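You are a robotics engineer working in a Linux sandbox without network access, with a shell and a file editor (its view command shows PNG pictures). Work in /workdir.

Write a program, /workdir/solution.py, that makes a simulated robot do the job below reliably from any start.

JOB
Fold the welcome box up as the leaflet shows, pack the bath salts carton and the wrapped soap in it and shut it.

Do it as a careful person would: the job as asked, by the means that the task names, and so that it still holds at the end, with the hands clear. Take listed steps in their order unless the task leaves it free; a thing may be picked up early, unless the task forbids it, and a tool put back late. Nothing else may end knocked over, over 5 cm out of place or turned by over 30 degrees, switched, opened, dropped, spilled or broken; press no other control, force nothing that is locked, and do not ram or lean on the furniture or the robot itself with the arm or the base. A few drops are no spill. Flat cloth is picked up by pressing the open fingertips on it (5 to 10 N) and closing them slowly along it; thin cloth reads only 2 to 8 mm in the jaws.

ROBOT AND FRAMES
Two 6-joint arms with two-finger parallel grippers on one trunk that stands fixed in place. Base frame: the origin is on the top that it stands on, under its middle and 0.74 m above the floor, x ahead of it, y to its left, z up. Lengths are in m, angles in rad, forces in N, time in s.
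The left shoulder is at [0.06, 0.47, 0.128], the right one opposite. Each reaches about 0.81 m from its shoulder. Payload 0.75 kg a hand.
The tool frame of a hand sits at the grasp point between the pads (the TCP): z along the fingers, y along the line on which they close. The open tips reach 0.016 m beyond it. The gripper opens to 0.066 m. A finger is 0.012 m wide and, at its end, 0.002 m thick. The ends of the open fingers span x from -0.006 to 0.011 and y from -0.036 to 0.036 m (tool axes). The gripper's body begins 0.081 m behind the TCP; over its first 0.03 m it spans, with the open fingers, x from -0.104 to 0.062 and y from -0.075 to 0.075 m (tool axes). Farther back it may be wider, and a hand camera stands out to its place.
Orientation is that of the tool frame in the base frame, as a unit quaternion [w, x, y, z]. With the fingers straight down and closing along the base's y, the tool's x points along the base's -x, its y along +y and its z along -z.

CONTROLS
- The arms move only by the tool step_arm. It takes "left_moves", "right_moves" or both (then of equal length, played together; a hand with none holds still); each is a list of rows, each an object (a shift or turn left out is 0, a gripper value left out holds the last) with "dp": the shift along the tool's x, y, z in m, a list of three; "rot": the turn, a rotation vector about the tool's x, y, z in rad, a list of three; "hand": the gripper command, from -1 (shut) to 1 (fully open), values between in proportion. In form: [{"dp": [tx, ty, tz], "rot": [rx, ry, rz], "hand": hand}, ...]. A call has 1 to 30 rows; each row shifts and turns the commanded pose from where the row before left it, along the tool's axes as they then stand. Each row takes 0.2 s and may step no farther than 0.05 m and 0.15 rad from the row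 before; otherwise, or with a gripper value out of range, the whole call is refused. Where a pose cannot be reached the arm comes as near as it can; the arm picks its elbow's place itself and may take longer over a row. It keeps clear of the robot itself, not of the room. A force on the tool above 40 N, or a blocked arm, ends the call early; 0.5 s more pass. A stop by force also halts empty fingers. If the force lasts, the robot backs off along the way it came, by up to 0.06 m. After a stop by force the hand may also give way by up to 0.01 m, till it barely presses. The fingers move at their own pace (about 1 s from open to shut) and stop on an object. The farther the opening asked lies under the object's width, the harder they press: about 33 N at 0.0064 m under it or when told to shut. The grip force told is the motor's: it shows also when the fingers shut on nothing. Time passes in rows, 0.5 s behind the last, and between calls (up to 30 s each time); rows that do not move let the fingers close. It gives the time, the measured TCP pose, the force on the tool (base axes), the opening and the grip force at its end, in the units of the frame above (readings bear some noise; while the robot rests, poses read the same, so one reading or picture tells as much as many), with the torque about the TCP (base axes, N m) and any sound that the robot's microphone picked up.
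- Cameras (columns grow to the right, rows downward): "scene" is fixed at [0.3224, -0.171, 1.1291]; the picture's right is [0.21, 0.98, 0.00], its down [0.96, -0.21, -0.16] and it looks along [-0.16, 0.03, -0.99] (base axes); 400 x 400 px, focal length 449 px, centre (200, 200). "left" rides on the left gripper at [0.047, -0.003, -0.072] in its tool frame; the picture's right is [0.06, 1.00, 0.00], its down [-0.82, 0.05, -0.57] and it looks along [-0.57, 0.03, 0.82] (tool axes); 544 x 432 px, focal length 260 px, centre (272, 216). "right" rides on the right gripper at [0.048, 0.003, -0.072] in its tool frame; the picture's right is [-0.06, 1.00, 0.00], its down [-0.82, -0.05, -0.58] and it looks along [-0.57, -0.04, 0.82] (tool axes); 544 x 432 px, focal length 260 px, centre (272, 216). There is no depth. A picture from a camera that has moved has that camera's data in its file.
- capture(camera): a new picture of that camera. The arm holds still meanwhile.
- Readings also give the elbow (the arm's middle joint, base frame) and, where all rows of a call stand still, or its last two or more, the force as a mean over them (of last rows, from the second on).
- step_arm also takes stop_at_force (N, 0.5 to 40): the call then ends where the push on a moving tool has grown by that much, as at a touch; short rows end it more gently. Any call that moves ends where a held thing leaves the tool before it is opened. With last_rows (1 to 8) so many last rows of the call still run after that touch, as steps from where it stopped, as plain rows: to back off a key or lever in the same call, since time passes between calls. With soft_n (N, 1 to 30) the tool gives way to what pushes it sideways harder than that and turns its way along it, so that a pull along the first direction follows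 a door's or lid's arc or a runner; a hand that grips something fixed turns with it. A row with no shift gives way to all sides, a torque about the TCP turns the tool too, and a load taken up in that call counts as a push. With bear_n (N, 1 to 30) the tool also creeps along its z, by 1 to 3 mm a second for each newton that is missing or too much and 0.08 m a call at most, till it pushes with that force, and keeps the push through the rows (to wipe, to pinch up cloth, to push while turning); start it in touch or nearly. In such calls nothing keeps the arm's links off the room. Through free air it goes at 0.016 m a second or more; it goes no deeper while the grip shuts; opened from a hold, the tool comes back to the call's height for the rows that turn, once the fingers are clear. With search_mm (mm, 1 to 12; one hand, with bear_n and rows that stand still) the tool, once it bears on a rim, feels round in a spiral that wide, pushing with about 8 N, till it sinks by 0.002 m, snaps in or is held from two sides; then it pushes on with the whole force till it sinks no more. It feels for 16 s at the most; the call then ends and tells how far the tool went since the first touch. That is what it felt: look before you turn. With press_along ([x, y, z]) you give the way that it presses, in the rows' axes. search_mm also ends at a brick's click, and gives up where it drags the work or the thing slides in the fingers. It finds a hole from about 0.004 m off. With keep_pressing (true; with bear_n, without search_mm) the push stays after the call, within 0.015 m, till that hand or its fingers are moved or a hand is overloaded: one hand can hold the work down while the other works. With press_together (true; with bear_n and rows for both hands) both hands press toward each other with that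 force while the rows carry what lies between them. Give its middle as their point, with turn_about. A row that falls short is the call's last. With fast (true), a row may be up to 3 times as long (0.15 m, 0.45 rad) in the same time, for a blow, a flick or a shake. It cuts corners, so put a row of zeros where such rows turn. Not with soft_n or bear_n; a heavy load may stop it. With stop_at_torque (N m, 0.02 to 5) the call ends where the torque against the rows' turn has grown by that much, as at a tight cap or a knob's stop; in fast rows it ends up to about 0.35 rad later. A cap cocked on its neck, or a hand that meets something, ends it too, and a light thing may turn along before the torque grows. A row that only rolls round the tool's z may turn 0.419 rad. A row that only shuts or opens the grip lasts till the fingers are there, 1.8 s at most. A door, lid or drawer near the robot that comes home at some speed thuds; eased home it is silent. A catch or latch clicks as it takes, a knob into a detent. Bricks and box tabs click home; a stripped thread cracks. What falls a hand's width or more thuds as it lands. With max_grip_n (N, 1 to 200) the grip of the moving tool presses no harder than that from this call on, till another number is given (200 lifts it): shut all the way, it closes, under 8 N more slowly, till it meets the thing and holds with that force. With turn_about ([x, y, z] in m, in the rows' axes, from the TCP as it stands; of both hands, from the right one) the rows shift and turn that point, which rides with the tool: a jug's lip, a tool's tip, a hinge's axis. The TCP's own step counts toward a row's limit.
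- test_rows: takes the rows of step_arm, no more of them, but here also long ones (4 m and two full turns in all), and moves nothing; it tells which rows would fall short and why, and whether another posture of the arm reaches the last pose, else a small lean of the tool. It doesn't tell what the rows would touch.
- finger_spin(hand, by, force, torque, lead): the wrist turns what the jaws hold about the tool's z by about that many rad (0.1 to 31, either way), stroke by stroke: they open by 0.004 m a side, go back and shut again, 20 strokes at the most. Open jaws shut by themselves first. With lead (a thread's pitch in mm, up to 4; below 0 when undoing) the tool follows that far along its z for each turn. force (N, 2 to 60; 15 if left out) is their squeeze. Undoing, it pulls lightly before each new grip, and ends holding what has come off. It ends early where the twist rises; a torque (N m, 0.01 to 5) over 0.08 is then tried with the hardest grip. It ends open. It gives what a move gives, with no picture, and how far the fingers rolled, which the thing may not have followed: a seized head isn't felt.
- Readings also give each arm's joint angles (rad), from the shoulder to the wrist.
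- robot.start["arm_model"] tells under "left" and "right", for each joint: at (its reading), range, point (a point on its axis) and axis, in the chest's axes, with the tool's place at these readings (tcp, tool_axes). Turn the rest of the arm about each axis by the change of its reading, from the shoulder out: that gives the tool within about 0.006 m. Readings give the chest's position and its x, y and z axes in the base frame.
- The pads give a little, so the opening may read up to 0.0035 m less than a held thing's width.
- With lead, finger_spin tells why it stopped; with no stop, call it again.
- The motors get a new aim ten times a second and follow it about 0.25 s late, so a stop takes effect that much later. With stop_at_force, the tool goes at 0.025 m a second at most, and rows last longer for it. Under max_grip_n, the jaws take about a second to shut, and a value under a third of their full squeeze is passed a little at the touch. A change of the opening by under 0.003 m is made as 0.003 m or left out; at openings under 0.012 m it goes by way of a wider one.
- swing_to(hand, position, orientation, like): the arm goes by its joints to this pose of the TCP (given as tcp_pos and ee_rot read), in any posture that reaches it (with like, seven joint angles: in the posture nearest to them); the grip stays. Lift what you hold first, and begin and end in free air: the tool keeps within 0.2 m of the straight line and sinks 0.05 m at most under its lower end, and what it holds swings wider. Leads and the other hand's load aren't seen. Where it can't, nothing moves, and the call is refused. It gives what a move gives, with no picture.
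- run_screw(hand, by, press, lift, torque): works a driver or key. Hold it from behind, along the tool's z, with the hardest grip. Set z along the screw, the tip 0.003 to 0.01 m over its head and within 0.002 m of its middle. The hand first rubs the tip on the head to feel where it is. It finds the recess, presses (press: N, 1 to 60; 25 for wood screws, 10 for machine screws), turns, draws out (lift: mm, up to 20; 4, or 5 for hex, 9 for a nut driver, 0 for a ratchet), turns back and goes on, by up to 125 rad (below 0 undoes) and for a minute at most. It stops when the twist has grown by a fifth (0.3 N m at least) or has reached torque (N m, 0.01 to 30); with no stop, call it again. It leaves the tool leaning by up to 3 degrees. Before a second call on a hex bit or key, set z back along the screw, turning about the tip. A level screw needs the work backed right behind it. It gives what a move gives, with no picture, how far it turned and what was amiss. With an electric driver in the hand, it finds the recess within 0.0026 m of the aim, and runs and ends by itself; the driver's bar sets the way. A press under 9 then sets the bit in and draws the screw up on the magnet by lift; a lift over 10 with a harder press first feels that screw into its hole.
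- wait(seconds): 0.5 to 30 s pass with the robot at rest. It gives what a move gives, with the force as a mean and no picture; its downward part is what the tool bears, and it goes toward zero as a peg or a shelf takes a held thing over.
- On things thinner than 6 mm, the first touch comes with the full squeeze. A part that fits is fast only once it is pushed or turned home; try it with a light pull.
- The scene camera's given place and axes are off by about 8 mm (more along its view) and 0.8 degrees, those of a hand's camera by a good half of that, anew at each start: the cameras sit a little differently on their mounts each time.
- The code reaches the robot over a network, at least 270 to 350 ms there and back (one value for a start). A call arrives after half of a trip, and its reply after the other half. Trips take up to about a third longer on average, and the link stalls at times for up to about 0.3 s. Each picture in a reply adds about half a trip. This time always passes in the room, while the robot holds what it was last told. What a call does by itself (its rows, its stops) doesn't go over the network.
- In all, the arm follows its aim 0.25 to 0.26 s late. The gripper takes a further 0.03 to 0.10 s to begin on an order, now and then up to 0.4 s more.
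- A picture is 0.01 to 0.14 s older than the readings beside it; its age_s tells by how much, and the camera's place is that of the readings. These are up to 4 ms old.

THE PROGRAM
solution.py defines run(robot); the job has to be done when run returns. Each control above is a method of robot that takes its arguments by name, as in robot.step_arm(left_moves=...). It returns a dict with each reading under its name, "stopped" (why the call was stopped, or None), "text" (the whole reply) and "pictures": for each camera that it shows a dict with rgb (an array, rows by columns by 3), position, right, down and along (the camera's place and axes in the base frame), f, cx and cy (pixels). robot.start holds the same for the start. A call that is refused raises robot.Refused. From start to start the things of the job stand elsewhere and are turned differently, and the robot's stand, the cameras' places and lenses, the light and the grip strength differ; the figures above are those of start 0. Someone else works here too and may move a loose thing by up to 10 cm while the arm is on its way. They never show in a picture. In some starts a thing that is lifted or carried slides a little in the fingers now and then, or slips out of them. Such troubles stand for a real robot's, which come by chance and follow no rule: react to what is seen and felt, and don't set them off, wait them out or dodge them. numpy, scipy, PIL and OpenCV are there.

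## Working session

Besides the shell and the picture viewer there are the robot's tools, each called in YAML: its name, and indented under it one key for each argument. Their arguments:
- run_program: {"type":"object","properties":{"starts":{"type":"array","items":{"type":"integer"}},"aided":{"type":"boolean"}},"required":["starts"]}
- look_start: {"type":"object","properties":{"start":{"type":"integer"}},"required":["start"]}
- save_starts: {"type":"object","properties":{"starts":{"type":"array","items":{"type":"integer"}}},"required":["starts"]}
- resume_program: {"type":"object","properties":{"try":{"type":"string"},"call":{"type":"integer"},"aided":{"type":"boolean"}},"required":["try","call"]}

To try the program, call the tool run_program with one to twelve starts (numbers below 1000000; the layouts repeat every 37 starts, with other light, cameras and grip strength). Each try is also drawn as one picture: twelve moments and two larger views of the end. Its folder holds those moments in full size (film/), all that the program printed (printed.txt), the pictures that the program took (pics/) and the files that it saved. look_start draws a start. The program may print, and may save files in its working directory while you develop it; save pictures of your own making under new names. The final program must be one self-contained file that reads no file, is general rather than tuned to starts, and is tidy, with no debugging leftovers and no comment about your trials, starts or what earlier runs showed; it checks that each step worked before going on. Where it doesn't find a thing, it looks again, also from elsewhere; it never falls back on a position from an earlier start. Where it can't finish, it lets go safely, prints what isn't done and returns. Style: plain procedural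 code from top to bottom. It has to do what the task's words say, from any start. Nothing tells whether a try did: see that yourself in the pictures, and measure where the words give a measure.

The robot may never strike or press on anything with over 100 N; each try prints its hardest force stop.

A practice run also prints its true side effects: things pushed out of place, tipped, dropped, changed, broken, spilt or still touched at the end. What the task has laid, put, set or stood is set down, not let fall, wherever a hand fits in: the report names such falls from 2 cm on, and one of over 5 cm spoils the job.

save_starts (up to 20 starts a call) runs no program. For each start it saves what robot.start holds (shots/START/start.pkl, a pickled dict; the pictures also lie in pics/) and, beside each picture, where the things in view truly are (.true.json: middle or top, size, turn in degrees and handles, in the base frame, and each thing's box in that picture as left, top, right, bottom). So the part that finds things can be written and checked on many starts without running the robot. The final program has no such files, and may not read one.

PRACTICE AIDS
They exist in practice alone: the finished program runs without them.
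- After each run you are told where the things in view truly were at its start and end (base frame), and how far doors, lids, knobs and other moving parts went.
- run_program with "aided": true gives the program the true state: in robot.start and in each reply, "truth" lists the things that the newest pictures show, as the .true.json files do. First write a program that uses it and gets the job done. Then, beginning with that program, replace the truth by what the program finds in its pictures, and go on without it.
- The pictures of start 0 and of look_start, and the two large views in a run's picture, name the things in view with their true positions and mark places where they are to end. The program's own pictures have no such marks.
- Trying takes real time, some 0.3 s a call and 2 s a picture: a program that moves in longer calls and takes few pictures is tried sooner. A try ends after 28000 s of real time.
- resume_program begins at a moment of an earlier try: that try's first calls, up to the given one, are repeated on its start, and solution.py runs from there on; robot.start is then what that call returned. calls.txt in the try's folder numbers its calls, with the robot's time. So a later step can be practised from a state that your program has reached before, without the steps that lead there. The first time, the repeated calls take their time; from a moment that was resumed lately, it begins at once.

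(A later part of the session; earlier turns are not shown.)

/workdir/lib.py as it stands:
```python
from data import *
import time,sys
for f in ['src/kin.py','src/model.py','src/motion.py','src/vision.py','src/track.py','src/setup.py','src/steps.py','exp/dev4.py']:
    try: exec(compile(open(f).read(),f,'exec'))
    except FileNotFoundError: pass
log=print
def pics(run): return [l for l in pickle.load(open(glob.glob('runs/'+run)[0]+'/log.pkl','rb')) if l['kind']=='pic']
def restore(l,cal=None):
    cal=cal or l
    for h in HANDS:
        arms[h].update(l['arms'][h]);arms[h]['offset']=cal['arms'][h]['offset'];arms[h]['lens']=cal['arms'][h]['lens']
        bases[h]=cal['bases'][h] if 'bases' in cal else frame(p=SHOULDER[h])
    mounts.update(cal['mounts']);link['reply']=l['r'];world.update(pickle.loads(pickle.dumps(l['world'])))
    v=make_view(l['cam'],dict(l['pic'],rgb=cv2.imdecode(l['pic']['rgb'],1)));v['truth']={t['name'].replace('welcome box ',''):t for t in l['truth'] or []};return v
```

```bash
cd /workdir && cat src/motion.py src/setup.py src/main.py
```

```text
# ---------------------------------------------------------------- what is known

class Trouble(Exception):
    """A step did not go as planned."""


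class NoRoom(Trouble):
    """A step cannot be done where things now stand."""


link = {}
arms = {hand: {"offset": np.zeros(6), "lead": np.zeros(6), "push": np.zeros(3), "gap": FULL_GAP, "at work": False}
        for hand in HANDS}
mounts = dict.fromkeys(HANDS + ("scene",), np.eye(4))
world = {"box": np.eye(4), "angles": dict.fromkeys(NAMES[1:], 0.0), "tabs": dict.fromkeys(HANDS, 0),
         "table": (-1.0, 1.0), "clutter": np.zeros((0, 4)), "items": {}}


def other(hand):
    return HANDS[hand == "left"]


def sin(degrees):
    return np.sin(np.radians(degrees))


def cos(degrees):
    return np.cos(np.radians(degrees))


def shifted(T, x=0.0, y=0.0, z=0.0):
    return frame(p=(x, y, z)) @ T


def drawn_back(T, distance):
    return T @ frame(p=(0, 0, -distance))


def tool_pose(place, z, x, point=TIP):
    """The tool pose with these axes that has `point` of the tool at `place`."""
    z = unit(z)
    x = unit(np.asarray(x, float) - z * (z @ x))
    R = np.c_[x, np.cross(z, x), z]
    return frame(R, np.asarray(place, float) - R @ point)


# ---------------------------------------------------------------- moving the arms

STIFFNESS = np.array([55, 210, 190, 50, 70, 9.0])
SAG = np.radians([0, 0.12, 0.1, 0.3, 0.2, 0])
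FRICTION = np.radians([0.12, 0.13, 0.13, 0.2, 0.2, 0.16])


def act(control, **arguments):
    reply = link["reply"] = getattr(link["robot"], control)(**arguments)
    if "locking" in world:
        world["tabs"][world["locking"]] += reply["text"].count("click")
    return reply


def motor_joints(hand):
    return unchain(read_pose(link["reply"], hand), read_joints(link["reply"], hand))


def true_pose(hand):
    return forward(hand, motor_joints(hand) + arms[hand]["offset"])


def aim(hand):
    return forward(hand, arms[hand]["aim"])


def felt_force(hand):
    return np.array(link["reply"][hand + "_contact_force"])


def felt_gap(hand):
    return link["reply"][hand + "_finger_gap"]


def command_for(hand, q):
    """The joint angles to ask for, so that the soft joints come to rest at q."""
    arm = arms[hand]
    arm["lead"] = np.clip(arm["lead"] + (q - arm["aim"]) / 0.002, -1, 1)
    arm["aim"] = q
    axes, places, weight = arm_statics(hand, q)
    torque = np.cross(axes, apply(forward(hand, q), TIP) - places) @ arm["push"]
    return q - arm["offset"] - SAG * weight + (FRICTION + 0.0013 * abs(weight)) * arm["lead"] + torque / STIFFNESS


def swing(hand, q):
    """Go straight through joint space: by the robot's own swing, or row by row where it declines."""
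    arm = arms[hand]
    arm["push"] = np.zeros(3)
    stops = np.linspace(arm["aim"], q, int(abs(q - arm["aim"]).max() / 1.3) + 2)
    for start, end in zip(stops, stops[1:]):
        asked = command_for(hand, end)
        T = chain(asked)
        x, y, z, w = Rotation.from_matrix(T[:3, :3]).as_quat()
        try:
            act("swing_to", hand=hand, position=(SHOULDER[hand] + T[:3, 3]).tolist(), orientation=[w, x, y, z],
                like=np.insert(asked * JOINT_SIGNS[hand], 2, 0).tolist())
            arm["sent"] = T
        except link["robot"].Refused:
            arm["aim"] = start
            count = int((abs(end - start) * [16, 16, 16, 11, 11, 11]).sum()) + 2
            move(hand, [forward(hand, p) for p in np.linspace(start, end, count)[1:]], 0.04)
        if link["reply"]["stopped"]:
            take_up_pose(hand)
            raise Trouble(link["reply"]["stopped"])


def take_up_pose(hand):
    """Go on from where the arm really is."""
    arm = arms[hand]
    arm["sent"] = read_pose(link["reply"], hand)
    arm["aim"] = motor_joints(hand) + arm["offset"]
    arm["push"] = np.zeros(3)


def lines(stops, step):
    """Poses in small steps from each stop to the next."""
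    path = [stops[0]]
    for A, B in zip(stops, stops[1:]):
        turn, shift = rotvec(A[:3, :3].T @ B[:3, :3]), B[:3, 3] - A[:3, 3]
        count = int(max(np.linalg.norm(shift) / step, np.linalg.norm(turn) / 0.1)) + 1
        path += [frame(A[:3, :3] @ rot(turn * k / count), A[:3, 3] + shift * k / count) for k in range(1, count + 1)]
    return path


def row_to(hand, T):
    arm = arms[hand]
    D = inv(arm["sent"]) @ chain(command_for(hand, inverse(hand, T, arm["aim"])))
    shift, turn = D[:3, 3].round(4), rotvec(D[:3, :3]).round(3)
    arm["sent"] = arm["sent"] @ frame(rot(turn), shift)
    return {"dp": shift.tolist(), "rot": turn.tolist()}


def grip_value(gap):
    return float(np.clip(2 * gap / FULL_GAP - 1, -1, 1))


def move(hand, poses, step=0.015, gap=None, push=None):
    """Lead the tool through poses, while the opening and the tip's push change evenly to new values."""
    arm = arms[hand]
    path = lines([aim(hand), *poses], step)
    pushes = np.linspace(arm["push"], arm["push"] if push is None else push, len(path))
    gaps = np.linspace(arm["gap"], arm["gap"] if gap is None else gap, len(path))
    for first in range(1, len(path), 30):
        rows = []
        for T, arm["push"], arm["gap"] in zip(path[first:first + 30], pushes[first:], gaps[first:]):
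            rows.append(row_to(hand, T))
            if gap is not None:
                rows[-1]["hand"] = grip_value(arm["gap"])
        try:
            reply = act("step_arm", **{hand + "_moves": rows})
            short = [words for words in ("out of reach", "would meet") if words in reply["text"]]
            reason = reply["stopped"] or " ".join(short)
        except link["robot"].Refused as refusal:
            reason = str(refusal)
        if reason:
            take_up_pose(hand)
            raise Trouble(reason)


def set_gap(hand, gap):
    if gap != arms[hand]["gap"]:
        arms[hand]["gap"] = gap
        for _ in range(3):
            if not act("step_arm", **{hand + "_moves": [{"hand": grip_value(gap)}]})["stopped"]:
                return
            take_up_pose(hand)


def push_down(hand, force):
    move(hand, [aim(hand)], push=-force * EZ)


def bear(hand, force, free=None):
    """Push down with this force beyond what the hand felt when free."""
    if free is None:
        free = felt_force(hand)[2]
        push_down(hand, force)
    for _ in range(4):
        missing = force - (felt_force(hand)[2] - free)
        if missing > 1.5:
            push_down(hand, min(0.7 * missing, 5) - arms[hand]["push"][2])


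def press_on(hand, T, force):
    """Feel down to a surface near the pose T and bear on it."""
    move(hand, [shifted(T, z=0.009)])
    move(hand, [shifted(T, z=0.004)], 0.002)
    free = felt_force(hand)[2]
    for _ in range(12):
        if felt_force(hand)[2] - free < 2.5:
            move(hand, [shifted(aim(hand), z=-0.001)])
    bear(hand, force, free)


# ---------------------------------------------------------------- keeping clear

BODY = np.array([[(-112, -22, -136), (-60, 22, -95)], [(-62, -15, -135), (-20, 15, -105)],
                 [(20, -12, -92), (62, 12, -64)], [(-22, -75, -111), (22, 75, -81)],
                 [(-30, -35, -225), (30, 35, -111)]]) / 1000
FINGER = np.array([[(-7, 0, 4), (11, 6, 16)], [(-10, 0, -10), (13, 12, 4)], [(-15, 0, -28), (17, 20, -10)],
                   [(-21, 0, -50), (22, 31, -28)], [(-25, 0, -81), (25, 37, -50)]]) / 1000
CORNERS = np.array([(i, j, k) for i in (0, 1) for j in (0, 1) for k in (0, 1)])
POST = np.array([(-0.26 * max(z - 0.07, 0), 0, z, np.interp(z, (0.025, 0.1, 0.7), (0.053, 0.03, 0.05)))
                 for z in np.arange(0, 0.7, 0.025)])
FEET = np.array([(SHOULDER[hand][0] - back, SHOULDER[hand][1], z, radius)
                 for hand in HANDS for back, z, radius in ((0, 0.01, 0.105), (0.11, 0.03, 0.06), (0.16, 0.03, 0.06))])
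FIXTURES = np.r_[POST, FEET]


def hand_blocks(gap):
    finger = FINGER + [0, gap / 2, 0]
    return np.concatenate([BODY, finger, finger * [1, -1, 1]])


def block_corners(blocks):
    return (blocks[:, :1] + CORNERS * (blocks[:, 1:] - blocks[:, :1])).reshape(-1, 3)


def balls(points, radius=0.0):
    return np.c_[points, np.full(len(points), radius)]


def link_balls(hand, q):
    places = arm_statics(hand, q)[1]
    return balls(np.r_[np.linspace(places[0], places[2], 7), np.linspace(places[2], places[3], 10)], 0.04)


def arm_balls(hand, q, gap):
    return np.r_[link_balls(hand, q), balls(apply(forward(hand, q), block_corners(hand_blocks(gap))), 0.005)]


def box_points(box, angles):
    frames = panel_frames(angles)
    return np.concatenate([apply(box @ frames[name], SURFACE[name]) for name in NAMES])


def item_block(name):
    return np.array([[-ITEMS[name] / 2, ITEMS[name] / 2]])


def item_balls(but=None):
    return np.concatenate([np.zeros((0, 4))] + [balls(apply(pose, block_corners(item_block(name)) * [length, 1, 1]))
                                                for name, pose in world["items"].items() if name != but for length in (1, 0.33)])


def scenery():
    return np.r_[FIXTURES, world["clutter"]]


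def surroundings(hand, but=None):
    partner = arms[other(hand)]
    return np.r_[scenery(), item_balls(but), arm_balls(other(hand), partner["aim"], partner["gap"])]


def block_distance(T, blocks, things):
    local = apply(inv(T), things[:, :3])
    close = np.linalg.norm(local - [0, 0, -0.1], axis=1) - things[:, 3] < 0.19
    beyond = abs(local[close, None] - blocks.mean(1)) - abs(blocks[:, 1] - blocks[:, 0]) / 2
    distance = np.linalg.norm(np.maximum(beyond, 0), axis=2) + np.minimum(beyond.max(2), 0)
    return (distance - things[close, 3:]).min(initial=0.06)


def ball_distance(a, b):
    return (cdist(a[:, :3], b[:, :3]) - a[:, 3:] - b[:, 3]).min(initial=1.0)


def clearance(hand, q, gap, things, card, handling=False):
    """The least room round the arm; while it handles something, its fingers may touch the card and the table's top."""
    T, blocks, links = forward(hand, q), hand_blocks(gap), link_balls(hand, q)
    parts = np.r_[links, balls(apply(T, block_corners(blocks)))]
    parts[len(links) + 8 * len(BODY):, 2] += 0.02 * handling
    off_table = np.max([parts[:, 2], world["table"][0] - parts[:, 0], parts[:, 0] - world["table"][1]], 0) - parts[:, 3]
    return min(off_table.min(), block_distance(T, blocks, np.r_[things, links[:7]]),
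               block_distance(T, BODY if handling else blocks, balls(card)), ball_distance(links[3:], np.r_[things, balls(card[::4])]))


def joint_paths(hand, poses):
    """The joints' way along poses in either wrist posture, each with its room to the limits."""
    first = inverse(hand, poses[0])
    for start in (first, inverse(hand, poses[0], first + np.pi * np.eye(6)[3])):
        Q = [start]
        for T in poses[1:]:
            Q.append(inverse(hand, T, Q[-1]))
        Q = np.unwrap(Q, axis=0)
        wrists = [np.linalg.norm((drawn_back(T, WRIST_TO_TCP)[:3, 3] - SHOULDER[hand])[:2]) for T in poses]
        yield Q, min((Q - JOINT_RANGE[:, 0]).min(), (JOINT_RANGE[:, 1] - Q).min(), Q[:, 2].min() - 0.45,
                     abs(Q[:, 4]).min() - 0.2, 4 * (min(wrists) - 0.14))


def best_way(hand, options, cards, gap, things):
    """Of (cost, poses, label) options, the one that the arm follows most freely: its score, joint angles and label."""
    ranked = [(min(room / 0.2, 1), cost + 0.02 * abs(Q[0] - arms[hand]["aim"]).max(), Q, label)
              for cost, poses, label in options for Q, room in joint_paths(hand, poses) if room > 0]
    best = (-np.inf, None, None)
    for ease, cost, Q, label in sorted(ranked, key=lambda way: way[1] - way[0]):
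        for k, q in enumerate(Q):
            if ease - cost <= best[0] or ease < 0:
                break
            ease = min(ease, clearance(hand, q, gap, things, cards[min(k, len(cards) - 1)], True) / 0.015)
        if ease - cost > best[0] and ease >= 0:
            best = (ease - cost, Q, label)
    return best


def raised(q, by):
    """The posture with the wrist this much higher, and drawn in toward the shoulder."""
    T = chain(q)
    out = drawn_back(T, WRIST_TO_TCP)[:2, 3]
    inward = -unit(out) * np.clip(np.linalg.norm(out) - 0.09, 0, 1.2 * by)
    return np.r_[unchain(shifted(T, *inward, by))[:3], q[3:]]


def travel(hand, q, gap=FULL_GAP):
    """Bring the arm to joint angles q by the lowest way that keeps clear of everything."""
    set_gap(hand, gap)
    start, things = arms[hand]["aim"], surroundings(hand)
    card = box_points(world["box"], world["angles"])
    rooms = {}

    def room(a, b):
        key = (a.tobytes(), b.tobytes())
        if key not in rooms:
            count = int((abs(b - a) * [20, 20, 20, 8, 8, 5]).max()) + 2
            rooms[key] = min(clearance(hand, p, gap, things, card) for p in np.linspace(a, b, count))
        return rooms[key]

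    enough = min(0.035, room(start, start) - 0.003, room(q, q) - 0.003)
    ways = [[start, q]] + [[start, raised(start, by), raised(q, by), q] for by in (0.05, 0.1, 0.15, 0.22)]
    ways += [[start, raised(start, by), raised(REST[hand], by), raised(q, by), q] for by in (0, 0.08, 0.16)]
    best = (-np.inf, None)
    for way in ways:
        best = max(best, (min(room(a, b) for a, b in zip(way, way[1:])), way), key=lambda pair: pair[0])
        if best[0] >= enough:
            break
    if best[0] < min(0.0, enough):
        raise Trouble("no free way for the %s arm" % hand)
    for p in best[1][1:]:
        if abs(p - arms[hand]["aim"]).max() > 1e-6:
            swing(hand, p)


REST = {hand: inverse(hand, tool_pose([0.22, side * 0.26, 0.33], [0, -side * sin(22), -cos(22)], side * EY))
        for hand, side in (("left", 1), ("right", -1))}


def rest(hand):
    travel(hand, REST[hand])


# ---------------------------------------------------------------- getting ready

BOTTLE = np.array([0.02, 0.02, 0.036])


def raise_arms(robot):
    link.update(robot=robot, reply=robot.start)
    for hand in HANDS:
        take_up_pose(hand)
        tool = shifted(read_pose(robot.start, hand), *SHOULDER[hand])
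        arms[hand]["lens"] = inv(tool) @ camera_pose(robot.start["pictures"][hand])
    for hand in HANDS:
        swing(hand, raised(arms[hand]["aim"], 0.12))
        swing(hand, REST[hand])


def overview():
    for hand in HANDS:
        rest(hand)
    return take_views()


def look_round():
    """Views from the resting poses, and then with the arms turned to either side."""
    for turn in (0, 0.5, -0.5):
        for hand in HANDS:
            travel(hand, raised(REST[hand], 0.15 * abs(turn)) + np.sign(SHOULDER[hand][1]) * turn * np.eye(6)[0])
        yield take_views()


def map_room():
    """Note how far each place on the table is from the robot's feet, and from the clutter."""
    places = TABLE[..., :2].reshape(-1, 2)
    rooms = [(cdist(places, low[:, :2]) - low[:, 3]).min(1) for things in (FIXTURES, world["clutter"]) for low in [things[things[:, 2] < 0.06]]]
    world["room"] = np.stack(rooms, 1).reshape(*TABLE.shape[:2], 2).astype(np.float32)


def note_clutter(views):
    """Find the leaflet (in the first three views) and the shampoo bottle, which are to stay where they are."""
    face = leaflet_points(np.linspace(-1, 1, 21), np.linspace(0, 1, 12))
    foot = leaflet_points((-1, 1), np.linspace(0, 2, 12)) * [1, 1, 0]
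    world["clutter"] = balls(apply(find_leaflet(views[:3], world["facing"]), np.r_[face, foot]), 0.008)
    soap, _ = find_block(views, SOAP, ITEMS[SOAP], frame(p=(*MIDDLE, ITEMS[SOAP][2] / 2)), 0.45)
    bottle, fit = find_block(views, SOAP, BOTTLE, frame(p=(*MIDDLE, BOTTLE[2] / 2)), 0.45, soap[:3, 3])
    if fit > 0.25:
        world["clutter"] = np.r_[world["clutter"], balls(apply(bottle, [(0, 0, -0.01), (0, 0, 0.025)]), 0.022)]
    map_room()


def note_item(views, name, enough=0.28):
    """See whether an item is still where it was, else where it is now; tells whether it is in sight."""
    size, known = ITEMS[name], world["items"].get(name)
    near, reach = ((*MIDDLE, 0), 0.45) if known is None else (flat_pose(known), 0.14)
    seen, fit = find_block(views, name, size, shifted(on_table(*near), z=size[2] / 2), reach)
    if fit > enough and (known is None or np.linalg.norm((seen - known)[:3] @ [0.03, 0, 0, 1]) > 0.016):
        world["items"][name] = seen
    return fit > enough


def survey(views):
    """Find the blank, calibrate both arms on it, and find what else is on the table."""
    world["box"], fit = find_blank(views, (*MIDDLE, 0), (0.3, 0.4, np.pi))
    if fit < 0.2:
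        raise Trouble("the flat box is not in sight")
    world["facing"] = 0.0 if world["box"][0, 1] > 0 else np.pi
    note_clutter(views)
    near, views = flat_pose(world["box"]), []
    for hand in HANDS:
        rest(other(hand))
        for q in viewpoints(hand, 8):
            travel(hand, q)
            views.append(take_view(hand))
    views = overview() + views
    calibrate(views, [fit_outline(view, find_blank([view], near, (0.08, 0.08, 0.2))[0]) for view in views])
    if (calibrate(views, [fit_outline(view, world["box"]) for view in views]) > 5).sum() > 3:
        raise Trouble("the views of the flat box do not agree")
    world["edge"] = find_table_edge(views, world["facing"])
    world["table"] = sorted([world["edge"], world["edge"] + 2 * np.cos(world["facing"])])
    note_clutter(views)
    for name in ITEMS:
        note_item(views[:3], name)


def get_ready():
    for views in look_round():
        try:
            return survey(views)
        except Trouble as trouble:
            print("looking round: %s" % trouble)
            set_calibration(np.zeros((7, 6)))
    raise Trouble("the flat box could not be made out")


def run(robot):
    try:
        raise_arms(robot)
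        get_ready()
        do_job(Counter())
        print("The box is folded, packed and shut.")
    except Trouble as trouble:
        print("Not done: %s." % trouble)
        with suppress(Trouble):
            let_go_both()
```

```bash
cd /workdir && cat src/model.py src/track.py; cat exp/dev4.py; cat d3.py; cat sm.sh lg.sh mk.sh fin.sh
```

```text
# ---------------------------------------------------------------- the box
# Box frame: origin under the middle of the floor, x along its length, y toward the lid, z up.

CARD = 0.0016
SALTS, SOAP = "bath salts carton", "wrapped soap"
ITEMS = {SALTS: np.array([0.085, 0.05, 0.017]), SOAP: np.array([0.075, 0.048, 0.018])}


def make_panels():
    """Each panel: name, parent, a point and the axis of its crease, its outline on the flat blank."""
    def mirrored(half):
        return half + [(-x, y) for x, y in half[::-1]]
    notch = [(10.5 * np.sin(a), -112.8 + 10.5 * np.cos(a)) for a in np.radians([12, 38, 64, 90])]
    corner = [(52 + 22 * np.cos(a), 252 + 22 * np.sin(a)) for a in np.radians([0, 22, 45, 68, 90])]
    ear = [(83.3, 58.2), (131.5, 58.2), (135.4, 62.2), (135.4, 95.7), (110.3, 109.9), (83.3, 111.5)]
    wing = [(77.5, 115.4), (85, 116.8), (95, 121.4), (105, 130.3), (115, 143.5), (126.7, 162), (126.7, 201.3),
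            (77.5, 218.2)]
    table = [("floor", None, (0, 0), EX, mirrored([(85.7, -56), (85.7, 56)])),
             ("front", "floor", (0, -56), -EX, mirrored(notch + [(83.3, -112.8), (83.3, -56)])),
             ("back", "floor", (0, 56), EX, mirrored([(83.3, 56), (83.3, 112.8)])),
             ("lid", "back", (0, 112.8), EX, mirrored([(77.5, 112.8), (77.5, 222.6)])),
             ("tuck", "lid", (0, 222.6), EX, mirrored([(74, 222.6)] + corner))]
    for s, side in ((1, "+"), (-1, "-")):
        for name, parent, x, outline in (
                ("front ear", "front", 83.3, [(x, -y) for x, y in ear[::-1]]),
                ("back ear", "back", 83.3, ear),
                ("wing", "lid", 77.5, wing),
                ("outer", "floor", 85.7, [(85.7, -56.8), (142.8, -56.8), (142.8, 56.8), (85.7, 56.8)]),
                ("rim", "outer" + side, 142.8, [(142.8, -54), (147.6, -54), (147.6, 54), (142.8, 54)]),
                ("inner", "rim" + side, 147.6, [(147.6, -53.5), (203.3, -51), (203.3, 51), (147.6, 53.5)])):
            table.append((name + side, parent, (s * x, 0), -s * EY, [(s * x, y) for x, y in outline[::s]]))
    return {name: {"parent": parent, "pivot": np.array([x / 1000, y / 1000, CARD / 2]), "axis": axis,
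                   "outline": np.array(outline) / 1000} for name, parent, (x, y), axis, outline in table}


def inside(outline, points):
    a, b = outline, np.roll(outline, -1, 0)
    x, y = points[:, :1], points[:, 1:2]
    crossed = (a[:, 1] > y) != (b[:, 1] > y)
    at = a[:, 0] + (y - a[:, 1]) * (b[:, 0] - a[:, 0]) / (b[:, 1] - a[:, 1] + 1e-12)
    return (crossed & (x < at)).sum(1) % 2 == 1


def make_edges():
    """Points along the panels' outlines and the floor's slots: panel, place, direction, cut or creased."""
    loops = [(k, panel["outline"]) for k, panel in enumerate(PANELS.values())]
    slot = np.array([(-1.8, -12), (-1.8, 12), (1.8, 12), (1.8, -12)])
    slots = [(0, (slot + (x, y)) / 1000) for x in (-81.3, 81.3) for y in (-29.7, 29.7)]
    rows = []
    for k, outline in loops + slots:
        for a, b in zip(outline, np.roll(outline, -1, 0)):
            count = max(1, round(np.linalg.norm(b - a) / 0.004))
            rows += [(k, *(a + (b - a) * (i + 0.5) / count), CARD / 2, *unit(b - a), 0) for i in range(count)]
    rows = np.array(rows)
    panel, place, along = rows[:, 0].astype(int), rows[:, 1:4], rows[:, 4:]
    beyond = place + 0.0004 * np.cross(along, EZ)
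    creased = np.any([inside(outline, beyond) & (panel != k) for k, outline in loops], 0)
    return {"panel": panel, "place": place, "along": along, "creased": creased}


def make_surface(name):
    grid = np.mgrid[-0.21:0.21:0.014, -0.119:0.28:0.014].reshape(2, -1).T
    grid = grid[inside(PANELS[name]["outline"], grid)]
    return np.r_[np.c_[grid, np.full(len(grid), CARD / 2)], EDGES["place"][EDGES["panel"] == NAMES.index(name)][::2]]


PANELS = make_panels()
NAMES = list(PANELS)
EDGES = make_edges()
SURFACE = {name: make_surface(name) for name in NAMES}


def panel_frames(angles):
    """Where each panel is carried from its place on the flat blank, for fold angles in degrees."""
    frames = {"floor": np.eye(4)}
    for name in NAMES[1:]:
        panel = PANELS[name]
        frames[name] = frames[panel["parent"]] @ turn_about(panel["pivot"], panel["axis"], np.radians(angles.get(name, 0)))
    return frames


# ---------------------------------------------------------------- following the box as it is folded

def make_sheet():
    """Which panel lies at each millimetre of the flat blank."""
    sheet = np.full((600, 600), -1, np.int16)
    for k, panel in enumerate(PANELS.values()):
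        cv2.fillPoly(sheet, [np.round(panel["outline"] * 1000 + 300).astype(np.int32)], k)
    return sheet


SHEET = make_sheet()
MARKS = {key: values[::2] for key, values in EDGES.items()}


def in_sight(eye, points, frames):
    """Which points no panel hides."""
    ends = (points - frames[:, None, :3, 3]) @ frames[:, :3, :3]
    rays = (eye - frames[:, None, :3, 3]) @ frames[:, :3, :3] - ends
    part = (CARD / 2 - ends[..., 2]) / (rays[..., 2] + 1e-12)
    x, y = ((1000 * (ends[..., k] + part * rays[..., k]) + 300.5).clip(0, 599).astype(int) for k in (0, 1))
    return ~((SHEET[y, x] == np.arange(len(frames))[:, None]) & (part > 0.001) & (part < 1)).any(0)


def edge_map(view, width):
    """For each pixel: the direction and strength of the edge there, whether it shows wood, and whether it counts."""
    if ("edges", width) not in view:
        gx, gy = slopes(np.log(blur(view["rgb"], 0.8) + 20))
        power = (gx * gx + gy * gy).mean(2)
        field = np.dstack([(gx * gx - gy * gy).mean(2), 2 * (gx * gy).mean(2)]) / (blur(power, 2) + 0.02 ** 2)[..., None]
        sigma = np.hypot(0.7, width * view["f"] / np.linalg.norm(view["T"][:3, 3] - world["box"][:3, 3]))
        field = blur(field * view["clear"][..., None], sigma) * np.hypot(1, sigma) / 2
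        field /= np.maximum(np.linalg.norm(field, axis=2, keepdims=True), 1)
        wood = cv2.erode(colours(view)["wood"].astype(np.float32), np.ones((3, 3)))
        view["edges", width] = np.dstack([field, blur(wood, sigma), view["clear"]]).astype(np.float32)
    return view["edges", width]


def evidence(views, box, angles, width):
    """For each mark on the box's edges: how much the views show of it, and how much they should."""
    frames = box @ np.array(list(panel_frames(angles).values()))
    own = frames[MARKS["panel"], :3]
    points = np.einsum("nij,nj->ni", own[..., :3], MARKS["place"]) + own[..., 3]
    along = np.einsum("nij,nj->ni", own[..., :3], MARKS["along"])
    within = points + 0.006 * np.cross(own[..., 2], along)
    shown, due = 0, 0
    for view in views:
        pixels, ahead, inner = project(view, np.array([points, points + 0.001 * along, within]))
        (a, b, _, clear), (_, _, wood, _) = sample(edge_map(view, width), np.array([pixels, inner])).transpose(0, 2, 1)
        u, v = (ahead - pixels).T
        length = np.hypot(u, v) + 1e-9
        weight = np.minimum(length, 0.8) * clear * in_sight(view["T"][:3, 3], points, frames) * (1 - 0.6 * MARKS["creased"])
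        shown = shown + weight * (a * (v * v - u * u) - 2 * b * u * v) / length ** 2 - 0.4 * wood
        due = due + weight
    return shown, due


def agreement(views, width=0.0007):
    shown, due = evidence(views, world["box"], world["angles"], width)
    return shown.sum() / (due.sum() + 10)


def fit_box(views, doubts):
    """Fit the box's place and its folds to the views; `doubts` tells by how many degrees each fold may be off."""
    box, guess = world["box"], np.array([0, 0, 0] + [world["angles"][name] for name in doubts])
    spread = np.array([0.012, 0.012, 0.09] + list(doubts.values()))
    grain = np.array([0.0015, 0.0015, 0.011] + [1.2 if name in ("back", "lid") else 2.5 for name in doubts])
    moves = [(step, doubt / size) for step, doubt, size in zip(np.diag(grain), spread, grain)]
    moves += [(grain * ([0, way, 1] + [0] * len(doubts)), 4) for way in (1, -1)]
    linked = [({"back": 2, "lid": -2.8}, 6), ({"lid": 2, "tuck": -4}, 6)]
    linked += [({"outer" + side: 2, "rim" + side: 2.2, "inner" + side: 1.6}, doubts.get("outer" + side, 0) / 4) for side in "+-"]
    moves = [(np.array([0, 0, 0] + [steps.get(name, 0) for name in doubts]), reach) for steps, reach in linked if reach > 10] + moves
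    moves += [(np.array([0, 0, 0] + [steps.get(name, 0) for name in doubts]), reach) for steps, reach in linked[:2]]

    def state(values):
        return box @ on_table(*values[:3]), dict(world["angles"], **dict(zip(doubts, values[3:])))

    def score(values, width):
        if not (-45 < values.min() and values.max() < 140):
            return -np.inf
        shown, due = evidence(views, *state(values), width)
        return (shown - 0.15 * due).sum() - np.log1p((2 * (values - guess) / spread) ** 2).sum()

    values = guess
    for width, stride, most in ((0.003, 2, 30), (0.0015, 1, 60), (0.0007, 0.5, 3), (0.0007, 0.2, 2)):
        for step, reach in moves:
            count = min(round(reach / stride), most)
            values = max((values + k * stride * step for k in range(-count, count + 1)), key=lambda v: score(v, width))
    values[3:][(guess[3:] == 0) & (abs(values[3:]) < 10)] = 0
    world["box"], world["angles"] = state(values)


def seek_box(views):
    """Find the box, folded as it was, farther from where it was."""
    points = box_points(np.eye(4), world["angles"])[::9]

    def score(poses):
        places = apply(world["box"], placed(poses, points))
        free = (inland(places) > 0) & (from_map(world["room"], places)[..., 1] > 0)
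        return ((share(views[-1:], "anything", places) - 2 * share(views[-1:], "wood", places)) * free).mean(1)

    def edge_score(poses):
        return [evidence(views, world["box"] @ on_table(*pose), world["angles"], 0.003)[0].sum() for pose in poses]

    found = [search(score, (0, 0, turn), (0.15, 0.15, 0), (0.015, 0.015, 1), 2)[0] for turn in np.arange(-0.9, 0.91, 0.06)]
    found = [search(edge_score, pose, (0.021, 0.021, 0), (0.007, 0.007, 1), 1) for pose in found]
    world["box"] = world["box"] @ on_table(*max(found, key=lambda pair: pair[1])[0])


# ================= dev harness
import builtins,pickle,time,traceback,sys
np.set_printoptions(precision=3,suppress=True,linewidth=200,legacy='1.25')
LOG=[];D={'n':0,'truth':{},'pics':0}
def log(*a):
    with open('log.txt','a') as f: builtins.print(D['n'],*a,file=f)
TN={'front':'front wall','back':'back wall','lid':'lid','tuck':'tuck flap'}
for s_,n_ in (('+','right'),('-','left')):
    TN.update({'front ear'+s_:n_+' front ear','back ear'+s_:n_+' back ear','wing'+s_:n_+' lid wing','outer'+s_:n_+' outer wall','rim'+s_:n_+' wall top','inner'+s_:n_+' inner wall'})
def note(r):
    for t in r.get('truth',[]) or []: D['truth'][t['name'].replace('welcome box ','')]=dict(t,n=D['n'])
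def snapshot(): return pickle.loads(pickle.dumps({'world':world,'arms':arms,'mounts':mounts,'bases':bases}))
class Proxy:
    def __init__(s,robot): s.r=robot;s.Refused=robot.Refused;s.start=robot.start;note(robot.start)
    def __getattr__(s,name):
        def call(**kw):
            try: r=getattr(s.r,name)(**kw)
            except s.Refused as e: D['n']+=1;log('REFUSED',name,str(e)[:100]);raise
            D['n']+=1
            if name=='capture':
                note(r);cam=kw['camera'];pic=r['pictures'][cam];D['pics']+=1
                LOG.append({'kind':'pic','tag':D.get('tag',''),'n':D['n'],'cam':cam,'pic':dict(pic,rgb=cv2.imencode('.jpg',pic['rgb'],[1,96,cv2.IMWRITE_JPEG_SAMPLING_FACTOR,cv2.IMWRITE_JPEG_SAMPLING_FACTOR_444])[1].ravel()),'truth':r.get('truth'),'r':{k:v for k,v in link['reply'].items() if k not in('pictures','truth')},**snapshot()})
            else:
                extra=[l for l in r['text'].split('\n') if not l.startswith(('left_','right_','chest','time','left joints','right joints','stops so far'))]
                if extra: log('  !',[e[:90] for e in extra])
                for h in HANDS:
                    if (h+'_moves' in kw or kw.get('hand')==h) and np.linalg.norm(np.array(r[h+'_contact_force'])+arms[h]['push'])>14: log('  FORCE',h,r[h+'_contact_force'])
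                LOG.append({'kind':'move','n':D['n'],'name':name,'r':{k:v for k,v in r.items() if k not in('pictures','truth','text')},'aim':{h:arms[h].get('aim') for h in HANDS}})
            return r
        return call
def where(): return ' '.join(f.name for f in traceback.extract_tb(sys.exc_info()[2]))+' '+repr(sys.exc_info()[1])
SH=lambda k:k.replace('front ear','fe').replace('back ear','be').replace('outer','o').replace('inner','i').replace('rim','r').replace('wing','w').replace('front','F').replace('back','B').replace('lid','L').replace('tuck','T')
def true_box():
    b=D['truth'].get('welcome box');return None if b is None else on_table(*b['centre'][:2],np.radians(b['yaw']))
def report(views,worked=()):
    B=true_box();a=world['angles'];s='  look %.2f (%.0f,%.0f,%.0f)'%(agreement(views),*world['box'][:2,3]*1000,np.degrees(yaw_of(world['box'])))
    if B is not None and 'OFF' in D:
        E=inv(D['OFF']@B)@world['box'];s+=' err(%.0f,%.0f,%.0f)'%(*E[:2,3]*1000,np.degrees(yaw_of(E)))
    for k in NAMES[1:]:
        t=D['truth'].get(TN[k]);fresh=t is not None and t['n']>=D['n']-3
        if k in worked or abs(a[k]-D.get('last',{}).get(k,0))>4 or fresh and abs(t['now']-a[k])>4: s+=' %s=%.0f'%(SH(k),a[k])+('/%.0f'%t['now'] if fresh else '')
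    D['last']=dict(a);log(s)
STOP=lambda s,tries:tries[s[0]]>=(12 if "up" in s[0] else 5)
STATE=None
def instrument():
    global look,next_step,print,get_ready
    _look=look;_next=next_step;_ready=get_ready
    def look(worked=(),*a,**k):
        v=_look(worked,*a,**k);report(v,worked);return v
    def next_step(tries):
        LOG.append({'kind':'step','n':D['n'],'tries':dict(tries),'wood':dict(wood_tones),'OFF':D.get('OFF'),**snapshot()})
        s=_next(tries);D['tag']=s[0] if s else 'end';LOG[-1]['tag']=D['tag']
        log('#%d'%(sum(l['kind']=='step' for l in LOG)-1),D['tag'],*[x for x in (s or [])[3:] if isinstance(x,str)],'t=%.0f cpu=%.0f p%d'%(link['reply']['time'],time.process_time(),D['pics']))
        if s and (STOP(s,tries)): raise KeyboardInterrupt
        return s
    def print(*a): builtins.print(*a);log('  PRINT',*a,where()[:-len(repr(sys.exc_info()[1]))] if sys.exc_info()[0] else '')
    def get_ready():
        _ready();B=true_box()
        if B is not None: D['OFF']=world['box']@inv(B)
        log('ready',flat_pose(world['box']),'edge %.3f'%world['edge'],{k[0]:flat_pose(v) for k,v in world['items'].items()})
def run(robot):
    open('log.txt','w').close();robot=Proxy(robot);instrument()
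    try:
        if STATE:
            import base64,zlib
            S=pickle.loads(zlib.decompress(base64.b64decode(STATE)));link.update(robot=robot,reply=robot.start);D['n']=S['n']
            if S['OFF'] is not None: D['OFF']=S['OFF']
            world.update(S['world']);mounts.update(S['mounts']);bases.update(S['bases']);wood_tones.update(S['wood'])
            for h in HANDS: arms[h].update(S['arms'][h])
            act('wait',seconds=0.5)
            main(Counter(S['tries']))
        else:
            raise_arms(robot);get_ready();main(Counter())
    except KeyboardInterrupt: log('stopped')
    except Exception: log(traceback.format_exc()[-700:])
    finally: pickle.dump(LOG,open('log.pkl','wb'))
def main(tries): do_job(tries)
__name__='x';exec(open('dry.py').read())
def at_step(run,k):
    S=[l for l in pickle.load(open(glob.glob('runs/'+run+'*')[0]+'/log.pkl','rb')) if l['kind']=='step'][k]
    layout(0);world.clear();world.update(S['world'])
    for h in HANDS: arms[h].update(aim=S['arms'][h]['aim'],sent=chain(S['arms'][h]['aim']))
    link['reply']=link['robot'].reply();return Counter(S['tries'])
exec(sys.argv[1])
#!/bin/bash
# sm.sh RUN : one line of steps per start + troubles
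for d in runs/$1*; do echo "== ${d:5} $(grep -o '#[0-9]* [a-z +-]* t=' $d/log.txt | sed -E 's/#[0-9]* //;s/ t=//;s/ (left|right)$//;s/front wall up/RF/;s/back wall up/FB/;s/box between the arms/C/;s/front square/FS/;s/front ear/fe/;s/back ear/be/;s/side wall/S/;s/bath salts carton (p|f).*/\1B/;s/wrapped soap (p|f).*/\1W/;s/wing crease/w/;s/wing/q/;s/lid shut/L/' | tr '\n' ' ') $(grep -o 't=[0-9]*' $d/log.txt | tail -1)"; grep -E "PRINT|Error|Trouble|REFUSED|  ! |stopped$" $d/log.txt | grep -vE "held thing left the tool; the c|click, click" | cut -c1-150 | head -${2:-8}; done
#!/bin/bash
# lg.sh RUNPREFIX [lines]
r=${1:-$(ls runs | tail -1 | cut -c1-3)}; for d in runs/$r*; do echo "== $d"; cut -c1-220 $d/log.txt | tail -${2:-80}; done
#!/bin/bash
cat src/kin.py src/model.py src/motion.py src/vision.py src/track.py src/setup.py src/steps.py exp/dev4.py "$@" > solution.py
#!/bin/bash
cat src/kin.py src/model.py src/motion.py src/vision.py src/track.py src/setup.py src/steps.py src/main.py > solution.py
```

```bash
cd /workdir && ./lg.sh 069_start126 24; grep -n "" runs/069_start128*/log.txt | sed -n 14,34p | cut -c1-220; cat mv.py; cat dry.py | head -70
```

```text
== runs/069_start126
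217   look 0.52 (260,1,90) err(1,0,-1) F=90/89 fe+=-9/-9 fe-=-10/-9
217 #6 front ear+ left t=375 cpu=50 p55
248   look 0.51 (260,-0,90) err(0,0,-0) fe+=82/83
248 #7 back ear+ left t=430 cpu=54 p60
276   look 0.52 (260,-2,89) err(1,-0,-0) be+=86/86
276 #8 front ear- right t=480 cpu=57 p65
308   look 0.54 (258,-1,89) err(-0,1,-0) fe-=83/83
308 #9 back ear- right t=536 cpu=60 p70
323   FORCE right [-0.7, -22.8, 9.9]
340 Traceback (most recent call last):
  File "solution.py", line 1996, in run
    raise_arms(robot);get_ready();main(Counter())
                                  ~~~~^^^^^^^^^^^
  File "solution.py", line 2000, in main
    def main(tries): do_job(tries)
                     ~~~~~~^^^^^^^
  File "solution.py", line 1916, in do_job
    views = look(changed)
  File "solution.py", line 1972, in look
    v=_look(worked,*a,**k);report(v,worked);return v
  File "solution.py", line 1177, in look
    raise Trouble("the box is not in sight")
<run_path>.Trouble: the box is not in sight

14:182   look 0.48 (340,-60,78) err(-1,0,-0) F=91/89
15:215   look 0.49 (339,-61,79) err(-1,-1,0) F=60/57 B=66
16:215 #6 box between the arms t=374 cpu=57 p58
17:231   look 0.49 (257,-2,91) err(-1,1,-1)
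18:231 #7 front left t=405 cpu=60 p63
19:265   look 0.51 (255,-2,92) err(-0,-0,-0) F=90/89 fe+=-9/-8 fe-=-8/-8
20:265 #8 front ear+ left t=458 cpu=64 p68
21:297   look 0.49 (255,-4,91) err(-1,-0,0) fe+=82/83
22:297 #9 back ear+ left t=513 cpu=67 p73
23:323   look 0.49 (256,-11,92) err(-1,-1,0) B=53 be+=82/82
24:323 #10 front ear- right t=560 cpu=71 p78
25:354   look 0.50 (256,-10,92) err(-1,-1,-1) fe-=84/83
26:354 #11 back ear- right t=614 cpu=75 p83
27:369   ! ['stopped in row 5 (right hand): the force on the tool passed its limit at 47 N (the reading']
28:369   PRINT back ear-: stopped in row 5 (right hand): the force on the tool passed its limit at 47 N (the readings are from after the stop); the commanded pose is now the measured one do_job fold_back_ear push_over fo
29:381   look 0.50 (263,-5,92) err(-2,-0,-0) be-=0
30:381 #12 back wall up t=655 cpu=78 p88
31:381   PRINT back wall up: no room to fold the back wall do_job fold_back tipping_place 
32:386   look 0.50 (263,-5,92) err(-2,-0,-0) F=88/87 B=50
33:386 #13 back wall up t=689 cpu=834 p91
34:401   FORCE right [-3.4, -5.8, 14.8]
# mv.py RUN a b : tip places (box frame), forces for calls a..b
exec(open('lib.py').read())
L=pickle.load(open(glob.glob('runs/'+sys.argv[1]+'*')[0]+'/log.pkl','rb'));a,b=int(sys.argv[2]),int(sys.argv[3]);prev={}
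for l in L:
    if 'world' in l and l['n']<=b: S=l;bases.update(l['bases'])
    if l['kind']=='move':
        if a<=l['n']<=b:
            s=''
            for h in HANDS:
                if h in prev and np.allclose(prev[h][0],l['aim'][h]) and abs(prev[h][1]-l['r'][h+'_finger_gap'])<5e-4 and np.linalg.norm(prev[h][2]-l['r'][h+'_contact_force'])<4: continue
                link['reply']=l['r'];arms[h]['offset']=S['arms'][h]['offset'];B=inv(S['world']['box']);T=B@true_pose(h);A=B@forward(h,l['aim'][h])
                s+=' %s tip(%.0f,%.0f,%.0f) e(%.0f,%.0f,%.0f) F(%.0f,%.0f,%.0f) g%.1f/%.0f'%(h[0],*apply(T,TIP)*1e3,*(apply(T,TIP)-apply(A,TIP))*1e3,*B[:3,:3]@l['r'][h+'_contact_force'],l['r'][h+'_finger_gap']*1e3,l['r'][h+'_grasp_force'])
            print(l['n'],'%.0f'%l['r']['time'],l['name'][:2],s)
        prev={h:(l['aim'][h],l['r'][h+'_finger_gap'],np.array(l['r'][h+'_contact_force'])) for h in HANDS}
exec(open('lib.py').read())
import traceback
class Refused(Exception): pass
class Fake:
    Refused=Refused
    def __init__(s): s.t=0
    def reply(s):
        r={'stopped':None,'text':''}
        for h in HANDS:
            q=arms[h]['aim'];T=forward(h,q);x,y,z,w=Rotation.from_matrix(T[:3,:3]).as_quat()
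            m=min((q-JOINT_RANGE[:,0]).min(),(JOINT_RANGE[:,1]-q).min())
            if m<0: OUT.append('LIMIT%s'%h[0])
            r.update({h+'_tcp_pos':T[:3,3],h+'_ee_rot':[w,x,y,z],h+'_joint angles':np.insert(q*JOINT_SIGNS[h],2,0),h+'_contact_force':-arms[h]['push'],h+'_finger_gap':max(arms[h]['gap'],0.0015),h+'_grasp_force':15})
        return r
    def step_arm(s,**k):
        s.t+=0.9+0.2*len(list(k.values())[0]);r=s.reply()
        if any(arms[h]['gap']==0.0045 for h in HANDS): r['text']='click'
        return r
    def swing_to(s,**k): s.t+=2.5;return s.reply()
    def wait(s,seconds): s.t+=seconds;return s.reply()
def layout(s,rng=None):
    T=truth(s);b=T['welcome box'];A=b['yaw']<0
    for h in HANDS: arms[h].update({'aim':REST[h].copy(),'sent':chain(REST[h]),'gap':FULL_GAP,'at work':False,'push':np.zeros(3)});arms[h].pop('holds',None)
    world.clear();world.update(angles=dict.fromkeys(NAMES[1:],0.),tabs=dict.fromkeys(HANDS,0),items={},box=on_table(*b['centre'][:2],np.radians(b['yaw'])),facing=0. if A else np.pi)
    world['edge']=EDGE[s];world['table']=sorted([world['edge'],world['edge']+2*np.cos(world['facing'])])
    l=T.get('leaflet',{'centre':[-0.18,0.1],'yaw':90});L=on_table(*l['centre'][:2],np.radians(l['yaw']+90))@frame(p=(-0.094,0,0))
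    face = leaflet_points(np.linspace(-1, 1, 21), np.linspace(0, 1, 12));back = leaflet_points((-1, 1), np.linspace(0, 2, 12)) * [1, 1, 0]
    sh=[t for k,t in T.items() if 'sham' in k];c=sh[0]['centre'] if sh else ((0.42,0.28) if A else (-0.12,-0.33))
    world['clutter']=np.r_[balls(apply(L,np.r_[face,back]),0.008),[(*c[:2],0.008,0.022),(*c[:2],0.043,0.022)]]
    for n in ITEMS: world['items'][n]=frame(rz(np.radians(T[n]['yaw'])),[*T[n]['centre'][:2],ITEMS[n][2]/2])
    map_room();link['robot']=Fake();link['reply']=link['robot'].reply()
try: EDGE=pickle.load(open('edges.pkl','rb'))
except FileNotFoundError:
    EDGE={}
    for s in range(37):
        st=start(s);link['reply']=st;wood_tones.clear()
        for h in HANDS: take_up_pose(h)
        try: EDGE[s]=find_table_edge([make_view('scene',st['pictures']['scene'])],0. if truth(s)['welcome box']['yaw']<0 else np.pi)
        except Trouble: EDGE[s]=None
    pickle.dump(EDGE,open('edges.pkl','wb'));print(EDGE)
OUT=[]
take_view=lambda c:None;agreement=lambda *a:1;fit_box=lambda *a:None;find_block=lambda v,c,s,near,*a:(near,1)
_ap=approach
def approach(hand,options,states,gap,*a,**k):
    e=plan(hand,options,states,gap,*a,**k)[0]
    if e<-0.2: OUT.append('%s%.2f'%(hand[0],e))
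    if e==-np.inf: D['fail']=(hand,options,states,gap,snapshot())
    return _ap(hand,options,states,gap,*a,**k)
def why(hand,options,states,gap,box=None,things=None):
    box=world['box'] if box is None else box;things=surroundings(hand) if things is None else things;R=[]
    for i,(cost,poses,lab) in enumerate(options):
        for Q,room in joint_paths(hand,box@np.array(poses)):
            if room<-0.3: continue
            far=np.array([[9,9,9.]]);c=np.array([(clearance(hand,q,gap,things,far,True),clearance(hand,q,gap,balls(far),box_points(box@states[min(k,len(states)-1)][0],states[min(k,len(states)-1)][1]),True)) for k,q in enumerate(Q)])
            R.append((min(room/0.2,c.min()/0.015),'opt %d room %.2f things %.0f@%d card %.0f@%d'%(i,room,c[:,0].min()*1e3,c[:,0].argmin(),c[:,1].min()*1e3,c[:,1].argmin()),Q.min(0).round(1),Q.max(0).round(1)))
    for r in sorted(R,key=lambda r:-r[0])[:4]: print('   ',*r[1:])
SN={'raise_front':'RF','fold_back':'FB','carry':'C','square_front':'SF','fold_front_ear':'fe','fold_back_ear':'be','fold_side':'S','pack':'P','fold_wing':'w','fold_tuck':'T','squeeze_wing':'q','shut_lid':'L'}
def go(s,stop=None,verbose=False,prep=None):
    layout(s);OUT.clear();tries=Counter();t=time.time()
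    if prep: prep()
    try:
        while step:=next_step(tries):
            name,folds,action,*a=step;tries[name]+=1;n=SN.get(action.__name__,action.__name__)
            if n==stop: break
            OUT.append(n);B=world['box'];I=dict(world['items'])
            if tries[name]>7: raise Trouble('loop')
            action(*a)
            for h in HANDS: let_go(h)
            if B is not world['box']: OUT[-1]+='(%.0f,%.0f,%.0f)'%(*world['box'][:2,3]*100,np.degrees(yaw_of(world['box'])))
            for k in I:
```

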